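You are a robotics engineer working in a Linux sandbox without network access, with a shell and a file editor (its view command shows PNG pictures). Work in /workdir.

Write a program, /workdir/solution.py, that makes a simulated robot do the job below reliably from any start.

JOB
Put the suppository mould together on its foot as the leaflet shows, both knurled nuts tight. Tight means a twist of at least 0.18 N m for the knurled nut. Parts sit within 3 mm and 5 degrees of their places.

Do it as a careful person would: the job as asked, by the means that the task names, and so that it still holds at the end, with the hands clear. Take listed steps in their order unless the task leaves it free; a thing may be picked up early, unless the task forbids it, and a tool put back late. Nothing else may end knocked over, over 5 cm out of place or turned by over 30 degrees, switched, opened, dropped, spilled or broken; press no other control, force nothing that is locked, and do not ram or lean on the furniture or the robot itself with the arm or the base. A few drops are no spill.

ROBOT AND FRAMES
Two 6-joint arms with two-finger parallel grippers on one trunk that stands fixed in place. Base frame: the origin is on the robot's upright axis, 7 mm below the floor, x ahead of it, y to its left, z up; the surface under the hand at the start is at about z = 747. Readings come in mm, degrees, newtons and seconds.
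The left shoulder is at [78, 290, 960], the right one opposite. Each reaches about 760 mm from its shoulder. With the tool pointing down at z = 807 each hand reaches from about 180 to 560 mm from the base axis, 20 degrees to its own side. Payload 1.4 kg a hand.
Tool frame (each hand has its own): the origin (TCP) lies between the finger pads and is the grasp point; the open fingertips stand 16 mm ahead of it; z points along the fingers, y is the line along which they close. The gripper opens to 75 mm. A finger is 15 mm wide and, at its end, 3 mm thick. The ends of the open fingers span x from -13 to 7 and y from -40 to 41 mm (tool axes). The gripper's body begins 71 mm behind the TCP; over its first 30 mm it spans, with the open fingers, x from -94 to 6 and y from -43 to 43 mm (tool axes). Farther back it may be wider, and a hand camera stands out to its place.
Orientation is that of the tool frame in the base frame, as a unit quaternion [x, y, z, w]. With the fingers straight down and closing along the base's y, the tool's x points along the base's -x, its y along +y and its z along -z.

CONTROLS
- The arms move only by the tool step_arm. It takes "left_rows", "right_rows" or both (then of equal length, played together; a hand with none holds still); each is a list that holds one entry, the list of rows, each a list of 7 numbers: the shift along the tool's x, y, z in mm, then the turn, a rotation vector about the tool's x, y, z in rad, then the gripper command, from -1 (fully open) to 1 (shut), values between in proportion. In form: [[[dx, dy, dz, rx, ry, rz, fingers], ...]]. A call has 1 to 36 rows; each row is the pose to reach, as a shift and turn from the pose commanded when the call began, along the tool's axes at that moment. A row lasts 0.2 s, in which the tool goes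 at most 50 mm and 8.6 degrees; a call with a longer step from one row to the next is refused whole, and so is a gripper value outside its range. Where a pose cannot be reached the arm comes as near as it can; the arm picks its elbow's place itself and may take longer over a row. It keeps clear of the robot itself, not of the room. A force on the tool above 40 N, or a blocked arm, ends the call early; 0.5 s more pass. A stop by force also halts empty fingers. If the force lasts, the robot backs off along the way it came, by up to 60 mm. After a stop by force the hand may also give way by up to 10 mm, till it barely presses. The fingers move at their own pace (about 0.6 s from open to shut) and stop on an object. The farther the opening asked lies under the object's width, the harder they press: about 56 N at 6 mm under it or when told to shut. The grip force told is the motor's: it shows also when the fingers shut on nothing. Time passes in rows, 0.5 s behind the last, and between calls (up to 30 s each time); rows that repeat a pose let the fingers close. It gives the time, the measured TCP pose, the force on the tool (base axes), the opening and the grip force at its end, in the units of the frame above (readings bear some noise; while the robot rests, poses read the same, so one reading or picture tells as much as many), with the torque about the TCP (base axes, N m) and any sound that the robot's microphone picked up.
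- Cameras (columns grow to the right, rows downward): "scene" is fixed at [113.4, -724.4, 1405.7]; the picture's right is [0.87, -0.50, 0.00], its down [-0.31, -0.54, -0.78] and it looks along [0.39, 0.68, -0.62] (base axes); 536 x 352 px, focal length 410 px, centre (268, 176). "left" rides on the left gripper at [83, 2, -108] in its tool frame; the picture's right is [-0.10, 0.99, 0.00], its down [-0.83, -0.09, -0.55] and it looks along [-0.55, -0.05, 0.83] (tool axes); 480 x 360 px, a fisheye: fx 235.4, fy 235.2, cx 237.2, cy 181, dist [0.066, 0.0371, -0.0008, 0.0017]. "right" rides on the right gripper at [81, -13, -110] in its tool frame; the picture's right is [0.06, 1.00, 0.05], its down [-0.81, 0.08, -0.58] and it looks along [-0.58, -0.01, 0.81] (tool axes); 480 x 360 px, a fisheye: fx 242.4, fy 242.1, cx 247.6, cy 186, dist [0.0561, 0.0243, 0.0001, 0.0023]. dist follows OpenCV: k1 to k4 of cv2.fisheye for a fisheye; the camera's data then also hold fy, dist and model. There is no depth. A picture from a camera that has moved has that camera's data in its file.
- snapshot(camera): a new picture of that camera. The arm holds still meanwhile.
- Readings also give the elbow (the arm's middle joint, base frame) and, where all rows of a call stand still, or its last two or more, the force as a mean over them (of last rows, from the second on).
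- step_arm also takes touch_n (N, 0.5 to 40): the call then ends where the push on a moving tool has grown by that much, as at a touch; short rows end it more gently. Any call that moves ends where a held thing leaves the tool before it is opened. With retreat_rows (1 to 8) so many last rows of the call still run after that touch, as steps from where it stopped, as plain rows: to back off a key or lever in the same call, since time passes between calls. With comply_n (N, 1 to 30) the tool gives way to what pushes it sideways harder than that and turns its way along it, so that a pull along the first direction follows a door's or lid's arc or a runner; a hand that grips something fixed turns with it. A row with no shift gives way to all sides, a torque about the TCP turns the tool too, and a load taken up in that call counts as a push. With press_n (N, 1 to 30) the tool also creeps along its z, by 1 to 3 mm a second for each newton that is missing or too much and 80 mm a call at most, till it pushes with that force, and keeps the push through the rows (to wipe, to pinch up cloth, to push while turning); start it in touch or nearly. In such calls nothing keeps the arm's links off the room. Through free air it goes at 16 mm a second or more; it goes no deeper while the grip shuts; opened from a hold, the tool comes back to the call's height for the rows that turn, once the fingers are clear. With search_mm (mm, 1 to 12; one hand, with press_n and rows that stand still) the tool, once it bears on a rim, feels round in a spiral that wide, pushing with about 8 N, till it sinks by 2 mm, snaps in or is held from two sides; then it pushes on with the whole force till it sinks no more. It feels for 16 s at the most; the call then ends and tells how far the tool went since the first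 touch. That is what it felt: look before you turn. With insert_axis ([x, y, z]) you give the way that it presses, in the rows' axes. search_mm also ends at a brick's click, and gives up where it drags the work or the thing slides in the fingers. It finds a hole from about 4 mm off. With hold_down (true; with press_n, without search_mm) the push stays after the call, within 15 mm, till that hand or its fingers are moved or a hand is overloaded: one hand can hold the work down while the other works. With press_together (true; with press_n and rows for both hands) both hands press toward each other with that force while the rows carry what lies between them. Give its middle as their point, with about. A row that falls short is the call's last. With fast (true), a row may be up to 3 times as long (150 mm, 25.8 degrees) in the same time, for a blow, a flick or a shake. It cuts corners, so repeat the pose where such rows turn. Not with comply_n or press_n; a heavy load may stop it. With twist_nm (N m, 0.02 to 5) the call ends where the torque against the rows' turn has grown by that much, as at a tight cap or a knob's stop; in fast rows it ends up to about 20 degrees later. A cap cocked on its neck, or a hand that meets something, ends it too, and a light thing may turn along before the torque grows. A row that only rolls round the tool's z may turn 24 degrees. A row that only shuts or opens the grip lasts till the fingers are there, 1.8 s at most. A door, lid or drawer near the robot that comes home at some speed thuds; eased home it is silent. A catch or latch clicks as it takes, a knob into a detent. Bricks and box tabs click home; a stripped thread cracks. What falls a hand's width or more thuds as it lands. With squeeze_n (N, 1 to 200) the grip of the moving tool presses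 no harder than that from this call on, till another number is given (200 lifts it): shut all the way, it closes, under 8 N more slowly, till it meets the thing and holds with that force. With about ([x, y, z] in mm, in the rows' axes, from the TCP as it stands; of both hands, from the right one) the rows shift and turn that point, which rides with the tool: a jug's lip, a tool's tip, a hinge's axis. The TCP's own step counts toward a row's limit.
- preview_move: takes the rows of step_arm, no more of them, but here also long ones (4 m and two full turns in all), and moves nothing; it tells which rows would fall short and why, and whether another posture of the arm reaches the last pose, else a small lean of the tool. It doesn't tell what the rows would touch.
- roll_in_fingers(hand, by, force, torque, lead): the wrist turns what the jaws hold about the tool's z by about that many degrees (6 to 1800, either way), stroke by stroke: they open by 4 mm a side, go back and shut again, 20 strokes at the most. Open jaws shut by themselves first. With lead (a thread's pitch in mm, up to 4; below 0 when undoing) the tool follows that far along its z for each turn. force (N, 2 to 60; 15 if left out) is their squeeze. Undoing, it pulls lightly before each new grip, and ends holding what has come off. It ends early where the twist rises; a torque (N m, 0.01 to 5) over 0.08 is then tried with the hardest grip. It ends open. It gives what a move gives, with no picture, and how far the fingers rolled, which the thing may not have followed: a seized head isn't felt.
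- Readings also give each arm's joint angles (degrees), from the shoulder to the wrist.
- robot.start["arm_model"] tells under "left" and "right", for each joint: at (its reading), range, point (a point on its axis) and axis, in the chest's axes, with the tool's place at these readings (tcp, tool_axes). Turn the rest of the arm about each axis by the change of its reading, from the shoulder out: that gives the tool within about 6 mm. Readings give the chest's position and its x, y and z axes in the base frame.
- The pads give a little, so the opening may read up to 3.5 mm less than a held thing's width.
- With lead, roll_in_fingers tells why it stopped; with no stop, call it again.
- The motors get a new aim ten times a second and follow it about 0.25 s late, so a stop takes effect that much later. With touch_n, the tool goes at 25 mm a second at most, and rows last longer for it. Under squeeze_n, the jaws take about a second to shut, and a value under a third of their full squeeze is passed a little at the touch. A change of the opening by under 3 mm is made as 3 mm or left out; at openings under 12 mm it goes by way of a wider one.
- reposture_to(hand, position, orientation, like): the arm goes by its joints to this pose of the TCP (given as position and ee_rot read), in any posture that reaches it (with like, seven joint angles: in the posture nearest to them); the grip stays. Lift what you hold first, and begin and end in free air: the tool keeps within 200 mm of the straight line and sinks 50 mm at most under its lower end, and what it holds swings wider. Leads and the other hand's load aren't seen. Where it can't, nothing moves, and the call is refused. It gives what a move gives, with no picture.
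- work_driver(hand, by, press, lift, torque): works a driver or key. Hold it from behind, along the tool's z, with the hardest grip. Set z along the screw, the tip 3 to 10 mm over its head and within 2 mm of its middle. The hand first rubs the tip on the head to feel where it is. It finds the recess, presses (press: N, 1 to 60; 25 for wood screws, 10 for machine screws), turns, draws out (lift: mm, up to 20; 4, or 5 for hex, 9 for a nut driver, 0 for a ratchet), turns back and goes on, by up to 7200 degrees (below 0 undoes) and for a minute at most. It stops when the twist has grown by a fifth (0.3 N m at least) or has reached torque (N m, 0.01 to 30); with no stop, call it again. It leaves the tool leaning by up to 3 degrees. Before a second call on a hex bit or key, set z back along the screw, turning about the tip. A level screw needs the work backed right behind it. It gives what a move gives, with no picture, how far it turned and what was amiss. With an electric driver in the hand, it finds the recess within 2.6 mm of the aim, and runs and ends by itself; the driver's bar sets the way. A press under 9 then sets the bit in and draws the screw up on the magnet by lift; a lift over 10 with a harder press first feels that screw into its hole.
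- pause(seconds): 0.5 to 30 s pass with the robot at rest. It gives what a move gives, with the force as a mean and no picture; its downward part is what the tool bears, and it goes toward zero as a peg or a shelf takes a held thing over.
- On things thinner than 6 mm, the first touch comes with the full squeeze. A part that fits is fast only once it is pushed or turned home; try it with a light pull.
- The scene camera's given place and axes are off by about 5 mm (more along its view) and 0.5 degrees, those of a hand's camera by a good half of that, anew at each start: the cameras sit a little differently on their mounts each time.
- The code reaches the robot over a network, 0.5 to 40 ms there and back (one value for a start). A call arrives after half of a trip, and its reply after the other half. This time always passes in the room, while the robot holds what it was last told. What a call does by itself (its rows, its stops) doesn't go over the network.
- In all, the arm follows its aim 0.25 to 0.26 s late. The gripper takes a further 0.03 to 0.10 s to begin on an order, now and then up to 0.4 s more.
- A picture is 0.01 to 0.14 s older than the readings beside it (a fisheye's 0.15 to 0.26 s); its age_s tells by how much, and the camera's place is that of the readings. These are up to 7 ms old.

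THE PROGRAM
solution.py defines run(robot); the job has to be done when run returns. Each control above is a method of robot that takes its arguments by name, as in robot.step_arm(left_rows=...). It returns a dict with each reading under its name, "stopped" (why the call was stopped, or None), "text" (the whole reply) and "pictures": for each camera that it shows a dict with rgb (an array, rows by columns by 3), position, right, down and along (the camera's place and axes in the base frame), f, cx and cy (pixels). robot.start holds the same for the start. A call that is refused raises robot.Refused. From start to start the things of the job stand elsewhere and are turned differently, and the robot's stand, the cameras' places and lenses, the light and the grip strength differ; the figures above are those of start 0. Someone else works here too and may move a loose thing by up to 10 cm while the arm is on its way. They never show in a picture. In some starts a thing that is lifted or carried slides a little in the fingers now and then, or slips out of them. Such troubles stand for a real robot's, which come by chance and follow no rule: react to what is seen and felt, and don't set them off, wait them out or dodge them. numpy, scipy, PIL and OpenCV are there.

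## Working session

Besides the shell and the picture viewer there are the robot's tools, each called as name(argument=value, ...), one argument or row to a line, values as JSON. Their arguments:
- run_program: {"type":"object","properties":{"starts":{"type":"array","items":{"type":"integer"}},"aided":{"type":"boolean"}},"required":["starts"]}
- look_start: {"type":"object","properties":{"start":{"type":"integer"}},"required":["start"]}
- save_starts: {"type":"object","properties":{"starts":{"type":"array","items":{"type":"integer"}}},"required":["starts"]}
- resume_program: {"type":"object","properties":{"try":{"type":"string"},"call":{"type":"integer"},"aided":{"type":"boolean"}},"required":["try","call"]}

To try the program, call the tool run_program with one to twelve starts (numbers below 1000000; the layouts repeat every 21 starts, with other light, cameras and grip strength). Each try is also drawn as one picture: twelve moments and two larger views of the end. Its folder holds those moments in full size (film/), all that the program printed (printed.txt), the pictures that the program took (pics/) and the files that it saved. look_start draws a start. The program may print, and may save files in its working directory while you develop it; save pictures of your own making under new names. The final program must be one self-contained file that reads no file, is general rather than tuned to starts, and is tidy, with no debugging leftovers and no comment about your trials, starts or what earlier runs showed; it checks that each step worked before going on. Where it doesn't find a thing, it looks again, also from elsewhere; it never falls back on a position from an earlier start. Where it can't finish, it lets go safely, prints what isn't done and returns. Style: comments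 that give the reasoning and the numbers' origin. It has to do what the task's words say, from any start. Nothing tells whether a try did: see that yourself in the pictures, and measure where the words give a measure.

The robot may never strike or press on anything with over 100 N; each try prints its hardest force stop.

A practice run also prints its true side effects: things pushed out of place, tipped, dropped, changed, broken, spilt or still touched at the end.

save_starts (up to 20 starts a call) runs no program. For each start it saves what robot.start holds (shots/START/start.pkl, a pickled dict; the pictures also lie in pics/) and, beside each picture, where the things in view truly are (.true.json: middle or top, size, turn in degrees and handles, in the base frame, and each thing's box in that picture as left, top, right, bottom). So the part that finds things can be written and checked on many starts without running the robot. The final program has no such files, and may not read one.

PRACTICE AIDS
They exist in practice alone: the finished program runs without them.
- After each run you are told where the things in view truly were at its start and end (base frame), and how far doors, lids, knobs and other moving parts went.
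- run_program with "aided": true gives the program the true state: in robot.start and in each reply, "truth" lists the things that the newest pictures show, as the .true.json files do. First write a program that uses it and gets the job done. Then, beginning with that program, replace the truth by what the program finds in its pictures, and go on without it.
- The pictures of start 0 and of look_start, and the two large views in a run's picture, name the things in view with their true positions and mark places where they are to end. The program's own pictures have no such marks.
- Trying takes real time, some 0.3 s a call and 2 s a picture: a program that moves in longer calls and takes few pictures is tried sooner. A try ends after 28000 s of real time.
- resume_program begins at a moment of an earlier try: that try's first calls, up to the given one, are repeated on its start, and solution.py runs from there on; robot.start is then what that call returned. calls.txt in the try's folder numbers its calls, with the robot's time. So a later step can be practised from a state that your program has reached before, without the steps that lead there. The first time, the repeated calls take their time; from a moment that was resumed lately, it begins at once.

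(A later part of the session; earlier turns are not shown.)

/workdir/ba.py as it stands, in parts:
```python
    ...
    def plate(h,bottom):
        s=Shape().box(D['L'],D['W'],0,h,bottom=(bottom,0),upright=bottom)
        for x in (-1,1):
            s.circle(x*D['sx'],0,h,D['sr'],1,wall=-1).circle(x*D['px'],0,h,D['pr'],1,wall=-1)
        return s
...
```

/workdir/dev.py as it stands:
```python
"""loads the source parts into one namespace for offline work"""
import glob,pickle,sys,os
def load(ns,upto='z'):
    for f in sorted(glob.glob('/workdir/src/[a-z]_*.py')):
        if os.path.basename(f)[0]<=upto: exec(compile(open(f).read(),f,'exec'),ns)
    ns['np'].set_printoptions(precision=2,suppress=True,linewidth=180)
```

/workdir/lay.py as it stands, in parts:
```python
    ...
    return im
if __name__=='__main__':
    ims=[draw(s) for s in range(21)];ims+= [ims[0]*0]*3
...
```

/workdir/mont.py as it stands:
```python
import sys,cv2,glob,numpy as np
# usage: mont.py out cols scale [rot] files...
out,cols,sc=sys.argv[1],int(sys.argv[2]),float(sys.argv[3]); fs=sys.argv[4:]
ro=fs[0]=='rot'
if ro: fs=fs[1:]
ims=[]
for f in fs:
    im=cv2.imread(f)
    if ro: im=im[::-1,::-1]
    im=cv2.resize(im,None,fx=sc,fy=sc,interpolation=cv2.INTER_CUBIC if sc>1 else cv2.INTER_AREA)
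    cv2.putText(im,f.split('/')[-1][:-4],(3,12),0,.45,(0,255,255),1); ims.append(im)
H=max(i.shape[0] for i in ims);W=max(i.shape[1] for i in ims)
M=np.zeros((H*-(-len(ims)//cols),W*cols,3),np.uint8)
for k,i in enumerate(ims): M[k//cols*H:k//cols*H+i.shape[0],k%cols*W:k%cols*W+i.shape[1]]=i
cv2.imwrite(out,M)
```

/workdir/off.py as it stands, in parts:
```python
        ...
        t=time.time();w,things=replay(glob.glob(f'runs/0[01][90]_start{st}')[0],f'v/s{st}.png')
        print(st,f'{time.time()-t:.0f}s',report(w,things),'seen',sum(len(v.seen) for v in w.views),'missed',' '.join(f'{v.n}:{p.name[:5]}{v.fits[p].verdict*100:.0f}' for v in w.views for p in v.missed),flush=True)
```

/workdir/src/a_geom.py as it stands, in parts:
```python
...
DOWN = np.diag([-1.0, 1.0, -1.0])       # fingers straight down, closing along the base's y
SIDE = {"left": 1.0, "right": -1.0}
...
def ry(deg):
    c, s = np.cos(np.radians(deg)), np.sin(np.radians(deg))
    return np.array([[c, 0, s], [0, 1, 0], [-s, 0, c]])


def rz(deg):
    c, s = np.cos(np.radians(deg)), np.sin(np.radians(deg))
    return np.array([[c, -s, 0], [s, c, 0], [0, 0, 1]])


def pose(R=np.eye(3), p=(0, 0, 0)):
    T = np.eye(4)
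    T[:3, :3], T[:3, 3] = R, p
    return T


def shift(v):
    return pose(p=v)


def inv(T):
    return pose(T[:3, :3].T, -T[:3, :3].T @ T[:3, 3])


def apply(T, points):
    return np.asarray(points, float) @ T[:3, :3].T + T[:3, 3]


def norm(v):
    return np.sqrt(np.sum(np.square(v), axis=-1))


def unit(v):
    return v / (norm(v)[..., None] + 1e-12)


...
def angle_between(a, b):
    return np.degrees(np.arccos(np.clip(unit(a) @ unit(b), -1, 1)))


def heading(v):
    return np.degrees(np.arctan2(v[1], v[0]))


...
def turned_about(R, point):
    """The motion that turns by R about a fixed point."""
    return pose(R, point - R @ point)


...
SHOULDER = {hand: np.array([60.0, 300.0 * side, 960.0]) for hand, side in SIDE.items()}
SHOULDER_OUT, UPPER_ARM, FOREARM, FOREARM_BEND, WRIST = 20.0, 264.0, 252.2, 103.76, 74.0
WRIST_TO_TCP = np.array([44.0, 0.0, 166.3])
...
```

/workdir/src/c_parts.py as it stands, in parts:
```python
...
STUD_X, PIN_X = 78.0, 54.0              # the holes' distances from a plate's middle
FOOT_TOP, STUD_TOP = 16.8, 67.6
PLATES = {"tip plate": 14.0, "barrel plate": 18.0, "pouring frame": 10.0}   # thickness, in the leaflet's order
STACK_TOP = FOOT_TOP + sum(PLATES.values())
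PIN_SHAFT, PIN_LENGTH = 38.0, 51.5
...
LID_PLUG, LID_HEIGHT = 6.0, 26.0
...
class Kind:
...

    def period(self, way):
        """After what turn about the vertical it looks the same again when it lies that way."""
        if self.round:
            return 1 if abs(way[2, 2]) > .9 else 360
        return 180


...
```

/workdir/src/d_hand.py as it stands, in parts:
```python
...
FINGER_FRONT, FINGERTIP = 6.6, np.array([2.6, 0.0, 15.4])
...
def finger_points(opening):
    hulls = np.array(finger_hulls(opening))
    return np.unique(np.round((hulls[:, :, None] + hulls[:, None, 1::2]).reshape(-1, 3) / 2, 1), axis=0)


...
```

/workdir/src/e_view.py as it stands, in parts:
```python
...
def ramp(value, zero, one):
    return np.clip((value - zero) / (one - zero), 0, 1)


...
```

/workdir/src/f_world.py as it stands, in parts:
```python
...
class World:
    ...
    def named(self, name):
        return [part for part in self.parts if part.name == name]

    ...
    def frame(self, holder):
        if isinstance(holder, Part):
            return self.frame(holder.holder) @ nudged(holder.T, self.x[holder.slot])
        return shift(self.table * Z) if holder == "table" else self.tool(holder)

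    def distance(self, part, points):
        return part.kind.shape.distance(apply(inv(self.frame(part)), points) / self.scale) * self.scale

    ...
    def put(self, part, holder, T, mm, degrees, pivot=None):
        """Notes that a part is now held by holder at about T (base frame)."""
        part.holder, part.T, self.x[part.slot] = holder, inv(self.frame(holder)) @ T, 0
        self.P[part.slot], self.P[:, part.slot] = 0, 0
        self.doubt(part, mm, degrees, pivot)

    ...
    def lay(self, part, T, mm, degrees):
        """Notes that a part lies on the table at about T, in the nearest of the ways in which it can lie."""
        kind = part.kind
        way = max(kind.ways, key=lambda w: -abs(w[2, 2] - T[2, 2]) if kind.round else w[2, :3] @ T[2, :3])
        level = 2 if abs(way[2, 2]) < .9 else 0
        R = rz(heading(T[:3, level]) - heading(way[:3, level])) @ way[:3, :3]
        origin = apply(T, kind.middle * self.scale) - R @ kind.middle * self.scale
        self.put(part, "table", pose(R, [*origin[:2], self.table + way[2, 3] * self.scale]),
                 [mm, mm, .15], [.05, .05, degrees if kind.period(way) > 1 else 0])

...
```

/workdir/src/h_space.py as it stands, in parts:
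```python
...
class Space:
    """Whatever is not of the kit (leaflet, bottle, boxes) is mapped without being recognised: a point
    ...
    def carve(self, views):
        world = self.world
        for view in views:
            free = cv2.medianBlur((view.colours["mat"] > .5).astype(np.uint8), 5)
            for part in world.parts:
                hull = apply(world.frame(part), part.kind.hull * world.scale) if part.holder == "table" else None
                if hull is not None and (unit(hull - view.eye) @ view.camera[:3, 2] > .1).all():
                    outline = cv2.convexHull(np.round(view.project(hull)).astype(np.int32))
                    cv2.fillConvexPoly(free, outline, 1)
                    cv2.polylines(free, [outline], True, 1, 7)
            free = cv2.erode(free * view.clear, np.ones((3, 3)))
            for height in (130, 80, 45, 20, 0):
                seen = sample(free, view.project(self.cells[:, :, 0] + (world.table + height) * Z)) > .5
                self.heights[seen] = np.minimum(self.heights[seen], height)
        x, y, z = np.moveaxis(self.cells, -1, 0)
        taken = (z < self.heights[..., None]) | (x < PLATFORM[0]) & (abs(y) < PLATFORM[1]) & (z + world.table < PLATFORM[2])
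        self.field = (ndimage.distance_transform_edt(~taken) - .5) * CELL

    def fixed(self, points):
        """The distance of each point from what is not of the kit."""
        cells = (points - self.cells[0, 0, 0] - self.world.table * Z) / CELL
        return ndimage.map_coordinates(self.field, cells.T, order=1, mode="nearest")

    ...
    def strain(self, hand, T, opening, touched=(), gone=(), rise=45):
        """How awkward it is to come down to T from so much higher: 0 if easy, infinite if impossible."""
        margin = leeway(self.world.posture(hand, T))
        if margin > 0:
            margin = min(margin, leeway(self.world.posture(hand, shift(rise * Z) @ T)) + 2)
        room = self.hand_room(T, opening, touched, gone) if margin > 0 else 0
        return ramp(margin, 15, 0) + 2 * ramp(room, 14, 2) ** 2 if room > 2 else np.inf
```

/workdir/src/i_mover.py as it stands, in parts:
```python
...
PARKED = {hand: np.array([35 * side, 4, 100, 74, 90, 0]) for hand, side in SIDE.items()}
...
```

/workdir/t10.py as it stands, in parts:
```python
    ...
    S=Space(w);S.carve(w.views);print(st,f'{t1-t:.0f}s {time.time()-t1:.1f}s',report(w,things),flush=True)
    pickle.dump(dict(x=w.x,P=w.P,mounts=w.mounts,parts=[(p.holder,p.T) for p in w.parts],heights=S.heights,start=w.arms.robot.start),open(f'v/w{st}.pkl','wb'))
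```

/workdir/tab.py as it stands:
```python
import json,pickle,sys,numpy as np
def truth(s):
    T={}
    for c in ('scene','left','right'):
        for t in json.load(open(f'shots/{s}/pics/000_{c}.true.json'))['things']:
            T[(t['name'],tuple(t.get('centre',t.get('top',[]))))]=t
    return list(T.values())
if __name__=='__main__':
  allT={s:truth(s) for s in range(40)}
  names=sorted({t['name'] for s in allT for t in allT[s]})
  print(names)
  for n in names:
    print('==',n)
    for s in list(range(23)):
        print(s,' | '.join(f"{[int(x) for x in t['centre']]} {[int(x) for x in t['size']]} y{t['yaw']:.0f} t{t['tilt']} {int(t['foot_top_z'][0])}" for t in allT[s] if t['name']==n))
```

View /workdir/v/m.png

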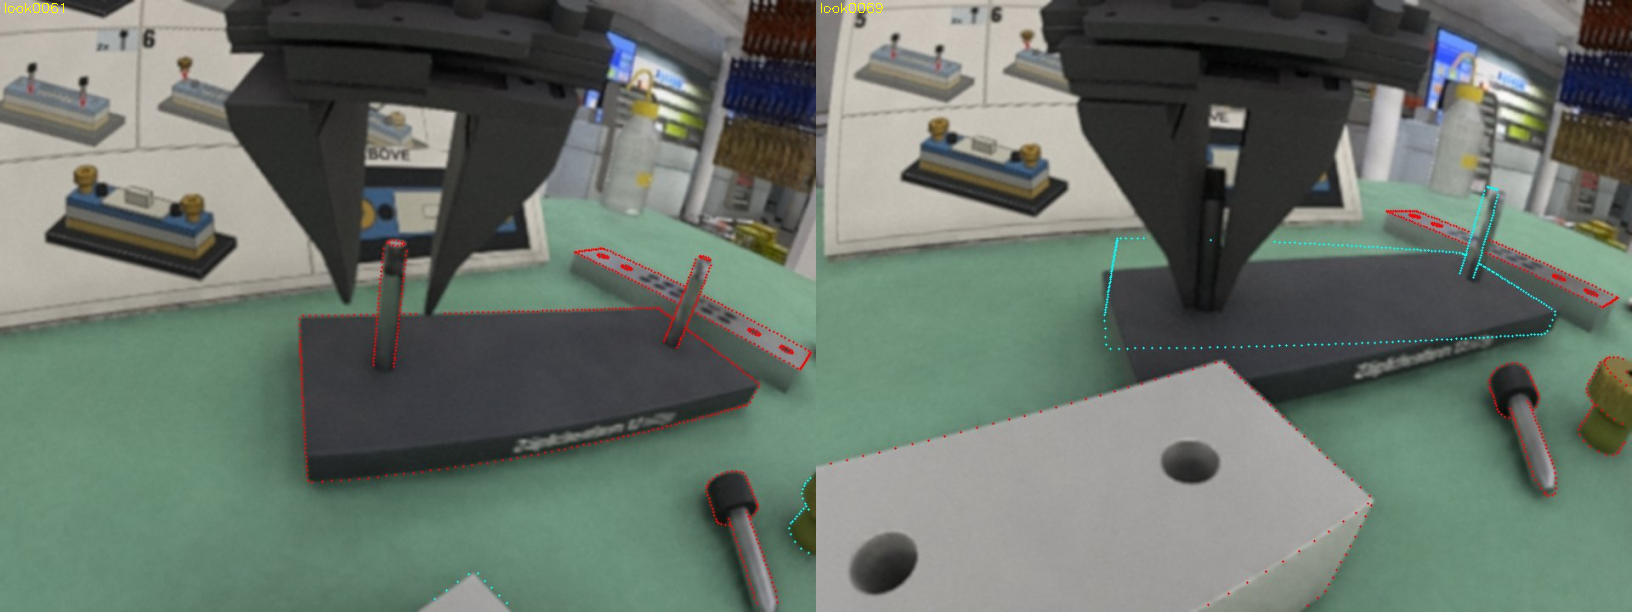

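```bash
cd /workdir && python3 - <<'E'
from tab import *
for s in (0,21,2,23,10,31,17,38):
    print(s,' '.join(f"{t['name'].split()[-1][:3] if 'plate' not in t['name'] else t['name'][:3]}({t['centre'][0]:.0f},{t['centre'][1]:.0f},{t['yaw']:.0f})" for t in sorted(truth(s),key=lambda t:(t['name'],t['centre'][1])) if t['name'] not in('leaflet','scrap tray','wash bottle','box of nitrile gloves')))
import collections
print(collections.Counter((t['name'],t.get('tilt')) for s in range(40) for t in truth(s)))
E
```

```text
0 bar(678,-182,-92) lid(444,-413,111) pin(470,-330,166) pin(399,-88,-11) nut(439,-177,52) nut(440,31,170) foo(574,-147,-100) blo(496,-13,-136) fra(639,132,96) tip(477,156,107)
21 bar(678,-182,-92) lid(444,-413,111) pin(470,-330,166) pin(399,-88,-11) nut(439,-177,52) nut(440,31,170) blo(496,-13,-136) fra(639,132,96) tip(477,156,107)
2 bar(739,-303,105) lid(434,-299,37) pin(513,-146,85) pin(396,-4,-101) nut(406,-108,-178) nut(550,144,-104) foo(631,-48,-80) blo(480,56,-33) fra(599,255,-16) tip(352,193,-31)
23 bar(739,-303,105) lid(434,-299,37) pin(513,-146,85) pin(396,-4,-101) nut(406,-108,-178) nut(550,144,-104) foo(631,-48,-80) blo(480,56,-33) fra(599,255,-16) tip(352,193,-31)
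10 bar(685,47,100) lid(668,-164,-70) pin(543,-140,-122) pin(466,365,-117) nut(590,-207,-55) nut(335,-61,-62) blo(491,42,-79) fra(574,356,-82) tip(365,239,13)
31 bar(685,47,100) lid(668,-164,-70) pin(543,-140,-122) pin(466,365,-117) nut(590,-207,-55) nut(335,-61,-62) foo(595,11,-82) blo(491,42,-79) fra(574,356,-82) tip(365,239,13)
17 bar(627,-378,122) lid(496,-351,-174) pin(619,65,-138) pin(580,185,-60) nut(500,-514,-141) nut(426,-296,101) fra(400,169,-160) tip(674,-98,85)
38 bar(627,-378,122) lid(496,-351,-174) pin(619,65,-138) pin(580,185,-60) nut(500,-514,-141) nut(426,-296,101) fra(400,169,-160) tip(674,-98,85)
Counter({('knurled nut', 0): 80, ('guide pin', 83): 56, ('tip plate', 0): 40, ('barrel plate', 0): 40, ('pouring frame', 0): 40, ('dust lid', 0): 40, ('mould foot', 0): 34, ('pin block', 0): 26, ('guide pin', 84): 24, ('pin block', 90): 11, ('wash bottle', 0): 1})
```

```bash
cd /workdir && python3 - <<'E'
s=open('src/c_parts.py').read()
s=s.replace('''    def period(self, way):''','''    def way(self, T):
        """The number of the way of lying that is nearest to the pose T."""
        return int(np.argmax([-abs(way[2, 2] - T[2, 2]) if self.round else way[2, :3] @ T[2, :3] for way in self.ways]))

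    def period(self, way):''')
open('src/c_parts.py','w').write(s)
s=open('src/f_world.py').read()
s=s.replace('''        way = max(kind.ways, key=lambda w: -abs(w[2, 2] - T[2, 2]) if kind.round else w[2, :3] @ T[2, :3])
''','''        way = kind.ways[kind.way(T)]
''').replace('''    def distance(self, part, points):''','''    def hull(self, part, T=None):
        return apply(self.frame(part) if T is None else T, part.kind.hull * self.scale)

    def middle(self, part):
        return apply(self.frame(part), part.kind.middle * self.scale)

    def mould(self):
        return [part for part in self.parts if self.foot in (part, part.holder)]

    def distance(self, part, points):''')
open('src/f_world.py','w').write(s)
s=open('src/h_space.py').read()
s=s.replace('''apply(world.frame(part), part.kind.hull * world.scale) if''','''world.hull(part) if''')
open('src/h_space.py','w').write(s)
E
cat > src/j_grips.py <<'E'


# ----------------------------------------------------------------------------------------------
# Planning: which hand takes a part how, where it changes grips, and how far things are drawn near
# ----------------------------------------------------------------------------------------------

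PAD = np.array([2.0, 0.0, 11.0])        # the middle of the last centimetre of the pads, which does the holding
FLOAT = 1.5                             # how far the fingertips stay above what a part lies on
# Per kind: the height of the point to hold, the widths along its y and x there (None: too wide),
# the height for the fingertips when it stands upright, and the squeeze.
HANDLES = {**{name: (0, (44, None), FLOAT, 200) for name in PLATES},
           "lid": (20, (11, 30), 12.5, 15),             # thin plastic, by its knob
           "nut": (23, (28.3, None), 17.0, 200),        # by the flange, above the head of the pin beside it
           "guide pin": (44.8, (15.8, None), FLOAT, 200)}
UPRIGHT_REACH = 450.0       # from a shoulder: the hand can point straight down there at any turn of the wrist
LEANING_REACH = 715.0
PULL = 40.0                 # the length of one pull, after which the thing is looked at again


@functools.cache
def grips(kind, way, scale):
    """The ways to take a part that lies in that way; T is the tool's pose in the part's frame. A lean gives
    reach: up to 41 degrees before the camera is at the table, 30 the other way before the body is."""
    height, widths, lowest, squeeze = HANDLES[kind.name]
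    lying = pose(kind.ways[way][:3, :3], kind.ways[way][:3, 3] * scale)
    turns = range(0, 360, 20 if kind.period(lying) == 1 else 90 if widths[1] else 180)
    found = []
    for turn, lean in itertools.product(turns, (0, 10, 20, 30, 36, 41, -15, -30)):
        R = rz(turn) @ ry(-lean) @ DOWN
        p = apply(lying, height * scale * Z) - R @ PAD
        p[2] = (lowest * scale if lying[2, 2] > .9 else FLOAT) - (finger_points(0) @ R[2]).min()
        width = scale * widths[1 if widths[1] and turn % 180 else 0]
        found.append(SimpleNamespace(T=inv(lying) @ pose(R, p), lean=lean, width=width, squeeze=squeeze))
    return found


def reach(points, hands=SIDE):
    """The distance from the nearest of these shoulders."""
    return np.min([norm(np.asarray(points)[..., :2] - SHOULDER[hand][:2]) for hand in hands], 0)


def cheapest(plans):
    return min((plan for plan in plans if plan and plan.cost < np.inf), key=lambda plan: plan.cost, default=None)


def dragged(kind, T, point, way):
    """Where a thing on the mat ends up when a point of it is moved by way. In trial pulls its friction
    acted as if spread over 0.8 of its half-length."""
    for _ in range(4):
        r = T[:3, :3] @ point * [1, 1, 0]
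        turn = (r[0] * way[1] - r[1] * way[0]) / 4 / ((.8 * kind.hull[:, 0].max()) ** 2 + r @ r)
        T = shift(way / 4) @ turned_about(rz(np.degrees(turn)), T[:3, 3] + r) @ T
    return T


class Planner:
    def __init__(self, world, space):
        self.world, self.space = world, space

    def choices(self, kind, way):
        return itertools.product(SIDE, grips(kind, way, round(self.world.scale, 2)))

    def hold(self, part, T, hand, grip, touched=(), rise=45):
        """The plan to have the hand round a part that is at T, opened less wide where room is short."""
        for spare, doubt in ((18, 0), (9, 1)):
            cost = self.space.strain(hand, T @ grip.T, grip.width + spare, touched, [part], rise) + doubt
            if cost < np.inf:
                break
        return SimpleNamespace(cost=cost + abs(grip.lean) / 60, hand=hand, grip=grip, opening=grip.width + spare, T=T)

    def holds(self, part, T=None):
        T = self.world.frame(part) if T is None else T
        found = [self.hold(part, T, hand, grip) for hand, grip in self.choices(part.kind, part.kind.way(T))]
        return sorted((hold for hold in found if hold.cost < np.inf), key=lambda hold: hold.cost)

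    def fittings(self, part, seat):
        """For each grip with which a part that lay in the usual way can be brought to its seat, the best plan for that."""
        world, found = self.world, []
        rise = max(35.0, STUD_TOP * world.scale + 25 - seat[2, 3])
        seats = [world.frame(world.foot) @ seat @ pose(rz(turn)) for turn in range(0, 360, 20 if part.kind.round else 180)]
        for hand, grip in self.choices(part.kind, 0):
            # A nut is turned by the wrist. A pin is held with its tip towards the camera, and as nearly
            # along the fingers as it can be picked up.
            if part.name == "nut" and grip.lean or part.name == "guide pin" and (grip.T[2, 0] > 0 or grip.lean > -30):
                continue
            found.append(cheapest(self.hold(part, T, hand, grip, world.mould(), rise) for T in seats))
        return sorted(filter(None, found), key=lambda hold: hold.cost)

    def carry(self, part, T, puts):
        """The best plan to take a part at T for one of these puts."""
        takes = [self.hold(part, T, put.hand, put.grip) for put in puts] if part.kind.way(T) == 0 else []
        return cheapest(SimpleNamespace(cost=take.cost + put.cost, take=take, put=put) for take, put in zip(takes, puts))

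    def relay(self, part, fittings, keep_off=()):
        """The plan to put a part down in a free place from which one of the fittings can be done, or
        failing that in one within easy reach."""
        world, kind = self.world, part.kind
        takes = self.holds(part)
        takes = [take for hand in SIDE for take in [t for t in takes if t.hand == hand][:5]]
        if not takes:
            return None
        spots = np.mgrid[220:560:20, -700:700:20, 0:1].reshape(3, -1).T + world.table * Z
        crowd = np.vstack([world.hull(p)[::3] for p in world.parts if p.holder and p is not part] + list(keep_off))
        free = np.minimum(norm(spots[:, None, :2] - crowd[:, :2]).min(1), self.space.fixed(spots))
        unease = sum(abs(reach(spots, {plan.hand for plan in plans}) - 380) / 100 for plans in (takes, fittings or takes))
        unease += 2 * ramp(free, 80, 25) + norm(spots - world.middle(part)) / 1000 + 100 * (free < 25)
        best = None
        for tried in range(40):
            spot = spots[unease.argmin()]
            unease[norm(spots - spot) < 35] = np.inf
            for way, turn in itertools.product({0, kind.way(part.T)}, range(0, 360, 30)):
                T = pose(rz(turn), spot) @ pose(kind.ways[way][:3, :3], kind.ways[way][:3, 3] * world.scale)
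                T = shift(-T[:3, :3] @ kind.middle * [1, 1, 0]) @ T
                hull = world.hull(part, T)
                room = min([self.space.room(hull, [part])] + [norm(hull[:, None, :2] - off[:, :2]).min() for off in keep_off])
                puts = [self.hold(part, T, take.hand, take.grip) for take in takes] if room > 14 else []
                plan = cheapest(SimpleNamespace(cost=take.cost + put.cost, take=take, put=put) for take, put in zip(takes, puts))
                if plan:
                    onward = self.carry(part, T, fittings[:8])
                    plan.cost += 2 * ramp(room, 30, 14) + (onward.cost if onward else 10 * bool(fittings) + tried / 10)
                    best = cheapest([best, plan])
            if best and best.cost < takes[0].cost + 1 + tried / 5:
                break
        return best

    def hindrance(self, part):
        """A loose neighbour that leaves the fingers no room at a part."""
        for other in self.world.parts:
            if other.holder == "table" and other.name in HANDLES and other is not part:
                other.holder = None
                freed = self.holds(part)
                other.holder = "table"
                if freed and self.holds(other):
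                    return other
        return None

    # ---- dragging ----------------------------------------------------------------------------

    def pulls(self, part, T):
        """The points by which a thing can be moved, each with a way: the foot by a stud in any direction,
        a plate by pushing square on a long side."""
        scale = self.world.scale
        if part is self.world.foot:
            return [(scale * np.array([x, 0, 40]), PULL * rz(turn)[:, 0]) for x in (-STUD_X, STUD_X) for turn in range(0, 360, 30)]
        return [(scale * np.array([x, 22 * side, PLATES[part.name]]), -PULL * side * T[:3, 1])
                for x in (-75, -40, 0, 40, 75) for side in (-1, 1)]

    def grapple(self, part, point, way):
        """The best plan for one pull: the stud deep between the fingers, or the shut fingertips behind the plate."""
        world, plans = self.world, []
        at = apply(world.frame(part), point)
        for hand, lean, turn in itertools.product(SIDE, (0, 15, 28, 36, 42, 47, 52), (0, -15, 15, -30, 30, -50, 50, -85, 85)):
            if reach(at, [hand]) > LEANING_REACH:
                continue
            outward = rz(heading(at - SHOULDER[hand]))
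            if part is world.foot:
                R, opening, run_up = outward @ rz(turn) @ ry(-lean) @ DOWN, 26, 0
                T = pose(R, at + 4 * R[:, 0])
            else:
                R, opening, run_up = outward @ ry(-lean) @ DOWN @ rz(turn), 0, 3
                T = pose(R, at - R @ FINGERTIP - 6 * Z - run_up * unit(way))
                while run_up < 40 and world.distance(part, apply(T, finger_points(0))).min() < 2.5:
                    T, run_up = shift(-unit(way)) @ T, run_up + 1
            cost = self.space.strain(hand, T, opening, [part]) + lean / 60 + run_up / 20
            if cost < np.inf and run_up < 40:
                cost += self.space.strain(hand, shift(way + run_up * unit(way)) @ T, opening, gone=[part])
                plans.append(SimpleNamespace(cost=cost, hand=hand, T=inv(world.frame(part)) @ T, opening=opening,
                                             point=point, way=way, run_up=run_up))
        return cheapest(plans)

    def shortfall(self, part, T):
        """By about how many mm a thing at T is too far away to be worked on."""
        if part is self.world.foot:
            return np.maximum(reach(apply(T, np.outer([-1, 0, 1], STUD_X * self.world.scale * X))) - UPRIGHT_REACH, 0) @ [1, .3, 1]
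        tools = [(hand, T @ grip.T) for hand, grip in self.choices(part.kind, 0) if grip.lean in (0, 30)]
        return max(0, min(reach(apply(U, -WRIST_TO_TCP), [hand]) - WRIST * U[:2, 2] @ unit(U[:2, 3] - SHOULDER[hand][:2])
                          for hand, U in tools) - UPRIGHT_REACH - WRIST_TO_TCP[0])

    def drag(self, part):
        """A* search for the pulls that bring a thing within reach. Gives the first pull, with the loose
        parts that have to be moved out of the way and the ground that all the pulls will sweep."""
        world = self.world
        others = [p for p in world.parts if p.holder == "table" and p is not part]
        hulls = [world.hull(p) for p in others]
        crowd, firsts = np.vstack(hulls), np.cumsum([0] + [len(hull) for hull in hulls[:-1]])
        half = part.kind.hull.max(0)[:2] * world.scale
        movable = functools.cache(lambda p: p.name in HANDLES and bool(self.holds(p)))

        def gaps(T):
            return np.minimum.reduceat(norm(np.maximum(abs(apply(inv(T), crowd)[:, :2]) - half, 0)), firsts)

        start, count, done = world.frame(part), itertools.count(), set()
        least, least_fixed = np.minimum(gaps(start) - 1, 14), min(self.space.fixed(world.hull(part)).min() - 1, 14)
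        queue = [(0, next(count), 0, [start], None, None, frozenset())]
        while queue and len(done) < 2500:
            _, _, cost, poses, first, last, cleared = heapq.heappop(queue)
            T = poses[-1]
            key = (*np.round(T[:2, 3] / 12), round(heading(T[:3, 0]) / 7))
            if key in done:
                continue
            done.add(key)
            if first and self.shortfall(part, T) == 0 and (part is world.foot or self.holds(part, T)):
                first.cleared, first.swept = cleared, np.vstack([world.hull(part, U)[::3] for U in poses])
                return first
            for point, way in self.pulls(part, T):
                U = dragged(part.kind, T, point, way)
                hit = {p for p, near in zip(others, gaps(U) < least) if near} - cleared
                if reach(apply(T, point)) > LEANING_REACH or not all(map(movable, hit)):
                    continue
                pull = first or self.grapple(part, point, way)
                if pull and self.space.fixed(world.hull(part, U)).min() > least_fixed:
                    total = cost + 1 + 2.5 * len(hit) + .2 * (tuple(point) != last) + (0 if first else pull.cost / 5)
                    heapq.heappush(queue, (total + self.shortfall(part, U) / (1.2 * PULL), next(count), total,
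                                           poses + [U], pull, tuple(point), cleared | hit))
        return None
E
cat > dry.py <<'E'
"""kinematic dry run of the plans on the surveyed layouts"""
from dev import *
import time
load(globals(),'j')
def note(*a): pass
class FA:
    def __init__(s,start): s.robot=SimpleNamespace(start=start)
    def state(s): return {h:SimpleNamespace(q=PARKED[h]*1.,opening=0) for h in SIDE}
def setup(st):
    d=pickle.load(open(f'v/w{st}.pkl','rb'));w=World(FA(d['start']));w.x,w.P=d['x'],d['P']
    for p,(h,T) in zip(w.parts,d['parts']):
        p.holder,p.T=h,T
        if p.name=='nut': p.T=shift(T[:3,3]*[1,1,0])
    S=Space(w);S.heights=np.minimum(S.heights,d['heights']);S.carve([]);return w,S,Planner(w,S)
def seat(w,name,side):
    z=dict(zip(PLATES,FOOT_TOP+np.cumsum([0,*PLATES.values()])));z.update({'guide pin':STACK_TOP-PIN_SHAFT,'nut':STACK_TOP,'lid':STACK_TOP-LID_PLUG})
    return shift(w.scale*np.array([side*{'nut':STUD_X,'guide pin':PIN_X}.get(name,0),0,z[name]]))
K=.36
def px(p): return (int((480-p[1])*K),int((900-p[0])*K))
def dry(st,tall=False):
    w,S,P=setup(st);log=[];im=np.full((int(800*K),int(1200*K),3),255,np.uint8)
    if tall:
        b=w.named('pin block')[0];w.lay(b,w.frame(b)@pose(inv(b.kind.ways[b.kind.way(b.T)])[:3,:3]@ry(-90)),1,1)
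    import lay
    def draw(p,t=1): cv2.drawContours(im,[cv2.convexHull(np.array([px(a) for a in w.hull(p)]))],0,[v for k,v in lay.COL.items() if p.name in k][0],t)
    for p in w.parts: draw(p,-1)
    def relay(p,f,off=()):
        r=P.relay(p,f,off)
        if not r: return False
        w.lay(p,r.put.T,1,1);draw(p);log.append(f'R:{p.name[:3]}{r.take.hand[0]}{r.take.grip.lean}({r.cost:.0f})');return True
    def drag(p):
        d=P.drag(p)
        if not d: return False
        if d.cleared: return relay(min(d.cleared,key=lambda c:w.distance(p,w.hull(c)).min()),[],[d.swept])
        lean=angle_between(d.T[:3,2],-Z)
        w.lay(p,dragged(p.kind,w.frame(p),d.point,d.way),1,1);draw(p);log.append(f'{p.name[0]}{d.hand[0]}{lean:.0f}');return True
    for i in range(30):
        if P.shortfall(w.foot,w.frame(w.foot))==0: break
        if not drag(w.foot): log.append('FOOT STUCK');return log,im
    else: log.append('FOOT LOOP');return log,im
    for name,side in [(n,0) for n in PLATES]+[('guide pin',-1),('guide pin',1),('nut',-1),('nut',1),('lid',0)]:
        p=[p for p in w.named(name) if p.holder=='table'][0];s=seat(w,name,side)
        for i in range(12):
            f=P.fittings(p,s)
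            if not f: log.append('NO FITTING '+name);break
            c=P.carry(p,w.frame(p),f)
            if c: log.append(f'[{name[:3]} {c.take.hand[0]}{c.take.grip.lean} {c.cost:.1f}]');break
            if relay(p,f): continue
            o=P.hindrance(p)
            if o and relay(o,[],[w.hull(p)]): continue
            if name in PLATES and drag(p): continue
            log.append('STUCK '+name);break
        else: log.append('LOOP '+name)
        w.put(p,w.foot,w.frame(w.foot)@s,1,1)
    return log,im
if __name__=='__main__':
    for st in sys.argv[1:]:
        t=time.time();log,im=dry(int(st.rstrip('t')),st[-1]=='t');print(st,f'{time.time()-t:.0f}s',*log,flush=True);cv2.imwrite(f'v/d{st}.png',im)
E
export OMP_NUM_THREADS=1 OPENBLAS_NUM_THREADS=1; (timeout 550 python3 dry.py 0 1 2 3 4 5 6 7 8 9 10 > v/a.txt 2>&1 & timeout 550 python3 dry.py 11 12 13 14 15 16 17 18 19 20 > v/b.txt 2>&1; wait); cat v/a.txt v/b.txt
```

```text
0 14s R:nutr0(0) fr15 fr28 fr15 fr0 [tip l41 2.8] br36 br28 [bar r36 1.5] pl28 [pou l41 1.9] R:guir0(1) [gui r-30 1.0] R:guir30(3) [gui l-30 1.0] [nut r0 0.0] [nut r0 0.0] [lid r0 0.0]
1 28s R:lidr0(0) R:guir0(0) fr28 fr15 fr0 fr0 fr15 fr0 fr0 [tip r0 0.4] R:barl10(1) [bar r0 0.0] [pou r0 0.0] R:guir0(1) [gui r-30 1.0] R:guir0(1) [gui r-30 1.0] R:nutl41(1) [nut r0 0.0] R:nutr41(1) [nut r0 0.0] [lid r0 0.0]
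2 37s fr36 fr28 fr28 fr28 fr15 fr0 fr0 fr0 fr0 fr0 fr0 R:tipl0(0) [tip r0 0.0] br52 br36 br28 [bar r36 1.2] R:poul20(1) [pou r0 0.0] [gui r-30 1.6] R:guir10(1) [gui r-30 1.0] [nut r0 0.0] R:nutl0(0) [nut r0 0.0] [lid r0 0.0]
3 28s fr28 fr0 fr0 fr0 fr0 fl0 fl0 fl0 fl0 [tip r20 0.7] [bar l0 0.0] [pou l0 0.0] STUCK guide pin R:guil30(2) [gui l-30 1.0] [nut r0 0.0] [nut r0 0.0] [lid r0 0.0]
4 16s R:tipl0(0) fl15 fl0 fl0 fl0 fl0 [tip l0 0.0] br28 R:barr41(1) [bar l0 0.0] [pou l20 0.7] R:guir20(2) [gui r-30 1.0] R:guir20(2) [gui l-30 1.0] R:nutr0(0) [nut l0 0.0] R:nutr0(0) [nut l0 0.0] R:lidr0(0) [lid l0 0.0]
5 30s R:lidr20(1) fr28 fr28 fr0 fr0 fr15 fr15 fr0 fr0 [tip r0 0.0] R:barl0(0) [bar r0 0.0] R:poul41(2) [pou r0 0.0] R:guir20(2) [gui r-30 1.0] R:guir0(3) [gui r-30 1.0] [nut r0 0.0] [nut r0 0.8] [lid r0 0.0]
6 16s R:guir0(0) fr0 fr0 fr0 fr0 fr0 R:tipl-15(1) [tip r0 0.0] [bar r41 2.3] R:poul0(0) [pou r0 0.0] R:guir0(1) [gui r-30 1.0] R:guir0(1) [gui r-30 1.0] [nut r0 0.0] [nut r0 0.0] [lid r0 0.0]
7 25s R:nutr0(0) fr15 fr0 fr0 fr0 fr0 fr0 fr0 [tip r0 0.0] [bar r41 2.3] R:poul10(0) [pou r0 0.0] R:guil0(1) [gui l-30 1.0] R:guil0(2) [gui l-30 1.0] [nut r0 0.0] [nut r0 1.0] [lid r0 0.0]
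8 13s fr0 fr15 fr0 fr0 [tip r41 1.7] [bar r30 1.0] pl42 pl28 R:poul36(2) [pou r0 0.0] R:guir20(2) [gui r-30 1.0] R:guil0(1) [gui l-30 1.0] [nut r0 0.0] [nut r0 0.0] [lid r0 0.0]
9 19s R:tipr0(0) fr15 fr0 fr0 fr0 fr0 fr0 [tip r0 0.0] R:barl0(1) [bar r0 0.0] R:poul10(1) [pou r0 0.0] R:guir0(1) [gui r-30 1.0] R:guil0(1) [gui l-30 1.0] [nut r0 0.0] [nut r0 0.0] [lid r20 0.9]
10 22s R:tipl0(0) fl28 fl15 fl15 fl0 fl0 fl0 fl0 fl0 [tip l0 0.0] bl42 bl36 [bar l41 1.7] [pou l0 0.0] R:guir10(1) [gui r-30 1.0] R:guil0(1) [gui l-30 1.0] R:nutr20(1) [nut l0 0.0] [nut l0 0.0] R:lidr36(1) [lid l0 0.0]
11 7s fr0 fr0 fr0 fr0 [tip r30 1.0] [bar r10 0.3] R:poul0(0) [pou r0 0.0] [gui l-30 1.0] STUCK guide pin [nut r0 0.0] [nut r0 0.0] [lid r0 0.0]
12 25s R:barr10(0) fr0 fr0 fr0 fr0 fr0 fr0 [tip r0 0.0] [bar r0 0.0] R:poul0(0) [pou r0 0.0] R:guir10(3) [gui r-30 1.0] [gui l-30 1.0] [nut r0 0.0] [nut r0 0.0] [lid r0 0.0]
13 11s fr0 fr15 fr0 fr0 R:tipl20(1) [tip r0 0.0] [bar r0 0.9] [pou r20 0.7] R:guir0(1) [gui r-30 1.0] STUCK guide pin [nut r0 0.0] [nut r0 0.0] [lid r0 0.0]
14 25s fr15 fr0 fr0 fr0 fr0 fr0 fr0 fr0 tr36 tr28 [tip r41 1.7] [bar l0 0.0] [pou l0 0.0] R:guir0(1) [gui r-30 1.0] R:guil10(1) [gui l-30 1.0] [nut r0 0.0] [nut r0 0.0] [lid r0 0.0]
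15 1s [tip r20 0.7] [bar r30 2.1] [pou r41 2.5] R:guir0(1) [gui r-30 1.0] R:guir0(1) [gui r-30 1.0] R:nutr-30(2) [nut r0 0.0] [nut r0 0.0] [lid r0 0.2]
16 31s R:lidr0(0) fl28 fr15 fr0 fr0 fr0 fr0 fr0 [tip r41 2.0] [bar r41 2.2] R:poul0(0) [pou r0 0.0] R:guil0(1) [gui l-30 1.0] [gui l-30 1.2] [nut r0 0.0] [nut r0 0.0] [lid r0 0.0]
17 9s fr28 fr15 fr0 tr42 tr28 [tip r36 1.6] [bar r30 1.5] [pou r30 1.0] R:guil10(2) [gui r-30 1.5] R:guil30(2) [gui l-30 1.0] [nut r0 0.0] [nut r0 0.0] [lid r0 0.0]
18 15s R:tipl0(0) fl0 fl28 fl15 fl15 fl0 [tip l0 0.0] [bar l0 0.0] R:pour-30(2) [pou l0 0.0] R:guil0(1) [gui l-30 1.4] R:guil0(1) [gui l-30 1.0] [nut l0 0.0] R:nutr0(0) [nut l0 0.0] [lid l0 0.0]
19 20s R:guir0(0) fr15 fr0 fr28 fr0 fr0 fr0 [tip r0 0.0] [bar r36 1.2] R:poul0(0) [pou r0 0.0] R:guir0(1) [gui r-30 1.0] R:guir0(1) [gui r-30 1.0] [nut r0 0.0] R:nutr36(1) [nut r0 0.0] [lid r0 0.0]
20 30s R:nutr0(0) fr42 fr36 fr28 fr28 fr15 fr0 fr0 fr0 fr0 fr0 tl15 R:tipl0(1) [tip r0 0.0] br28 [bar r36 1.5] R:poul0(1) [pou r0 0.0] R:guir0(1) [gui r-30 1.0] R:guir10(3) [gui l-30 1.0] [nut r0 0.0] [nut r0 0.0] [lid r0 0.2]
```

```bash
cd /workdir && python3 mont.py v/m.png 3 1 v/d3.png v/d11.png v/d13.png v/d0.png v/d2.png v/d10.png; python3 - <<'E'
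from dry import *
for st in (3,11,13):
    w,S,P=setup(st)
    for p in w.named('guide pin'): print(st,w.middle(p),heading(p.T[:3,2]),p.kind.way(p.T),[(h.hand,h.grip.lean,round(h.cost,1)) for h in P.holds(p)][:4])
E
```

```text
3 [571.37 132.5  749.23] -109.86496245780592 0 []
3 [387.95  76.64 749.31] -3.981280481023433 0 [('left', 30, np.float64(0.5)), ('right', 30, np.float64(0.5)), ('left', 36, np.float64(0.6)), ('right', 36, np.float64(0.6))]
11 [367.35 123.73 744.45] -106.60199571290553 0 [('left', 0, np.float64(0.4)), ('left', 0, np.float64(0.5)), ('left', 10, np.float64(0.5)), ('left', -15, np.float64(0.6))]
11 [601.73  50.63 744.4 ] 81.21885564941496 0 []
13 [ 393.77 -104.22  745.25] -169.80075907553953 0 [('right', 0, np.float64(0.0)), ('right', 10, np.float64(0.2)), ('right', -15, np.float64(0.2)), ('left', 20, np.float64(0.3))]
13 [ 625.31 -246.2   745.15] 26.315333197035063 0 []
```

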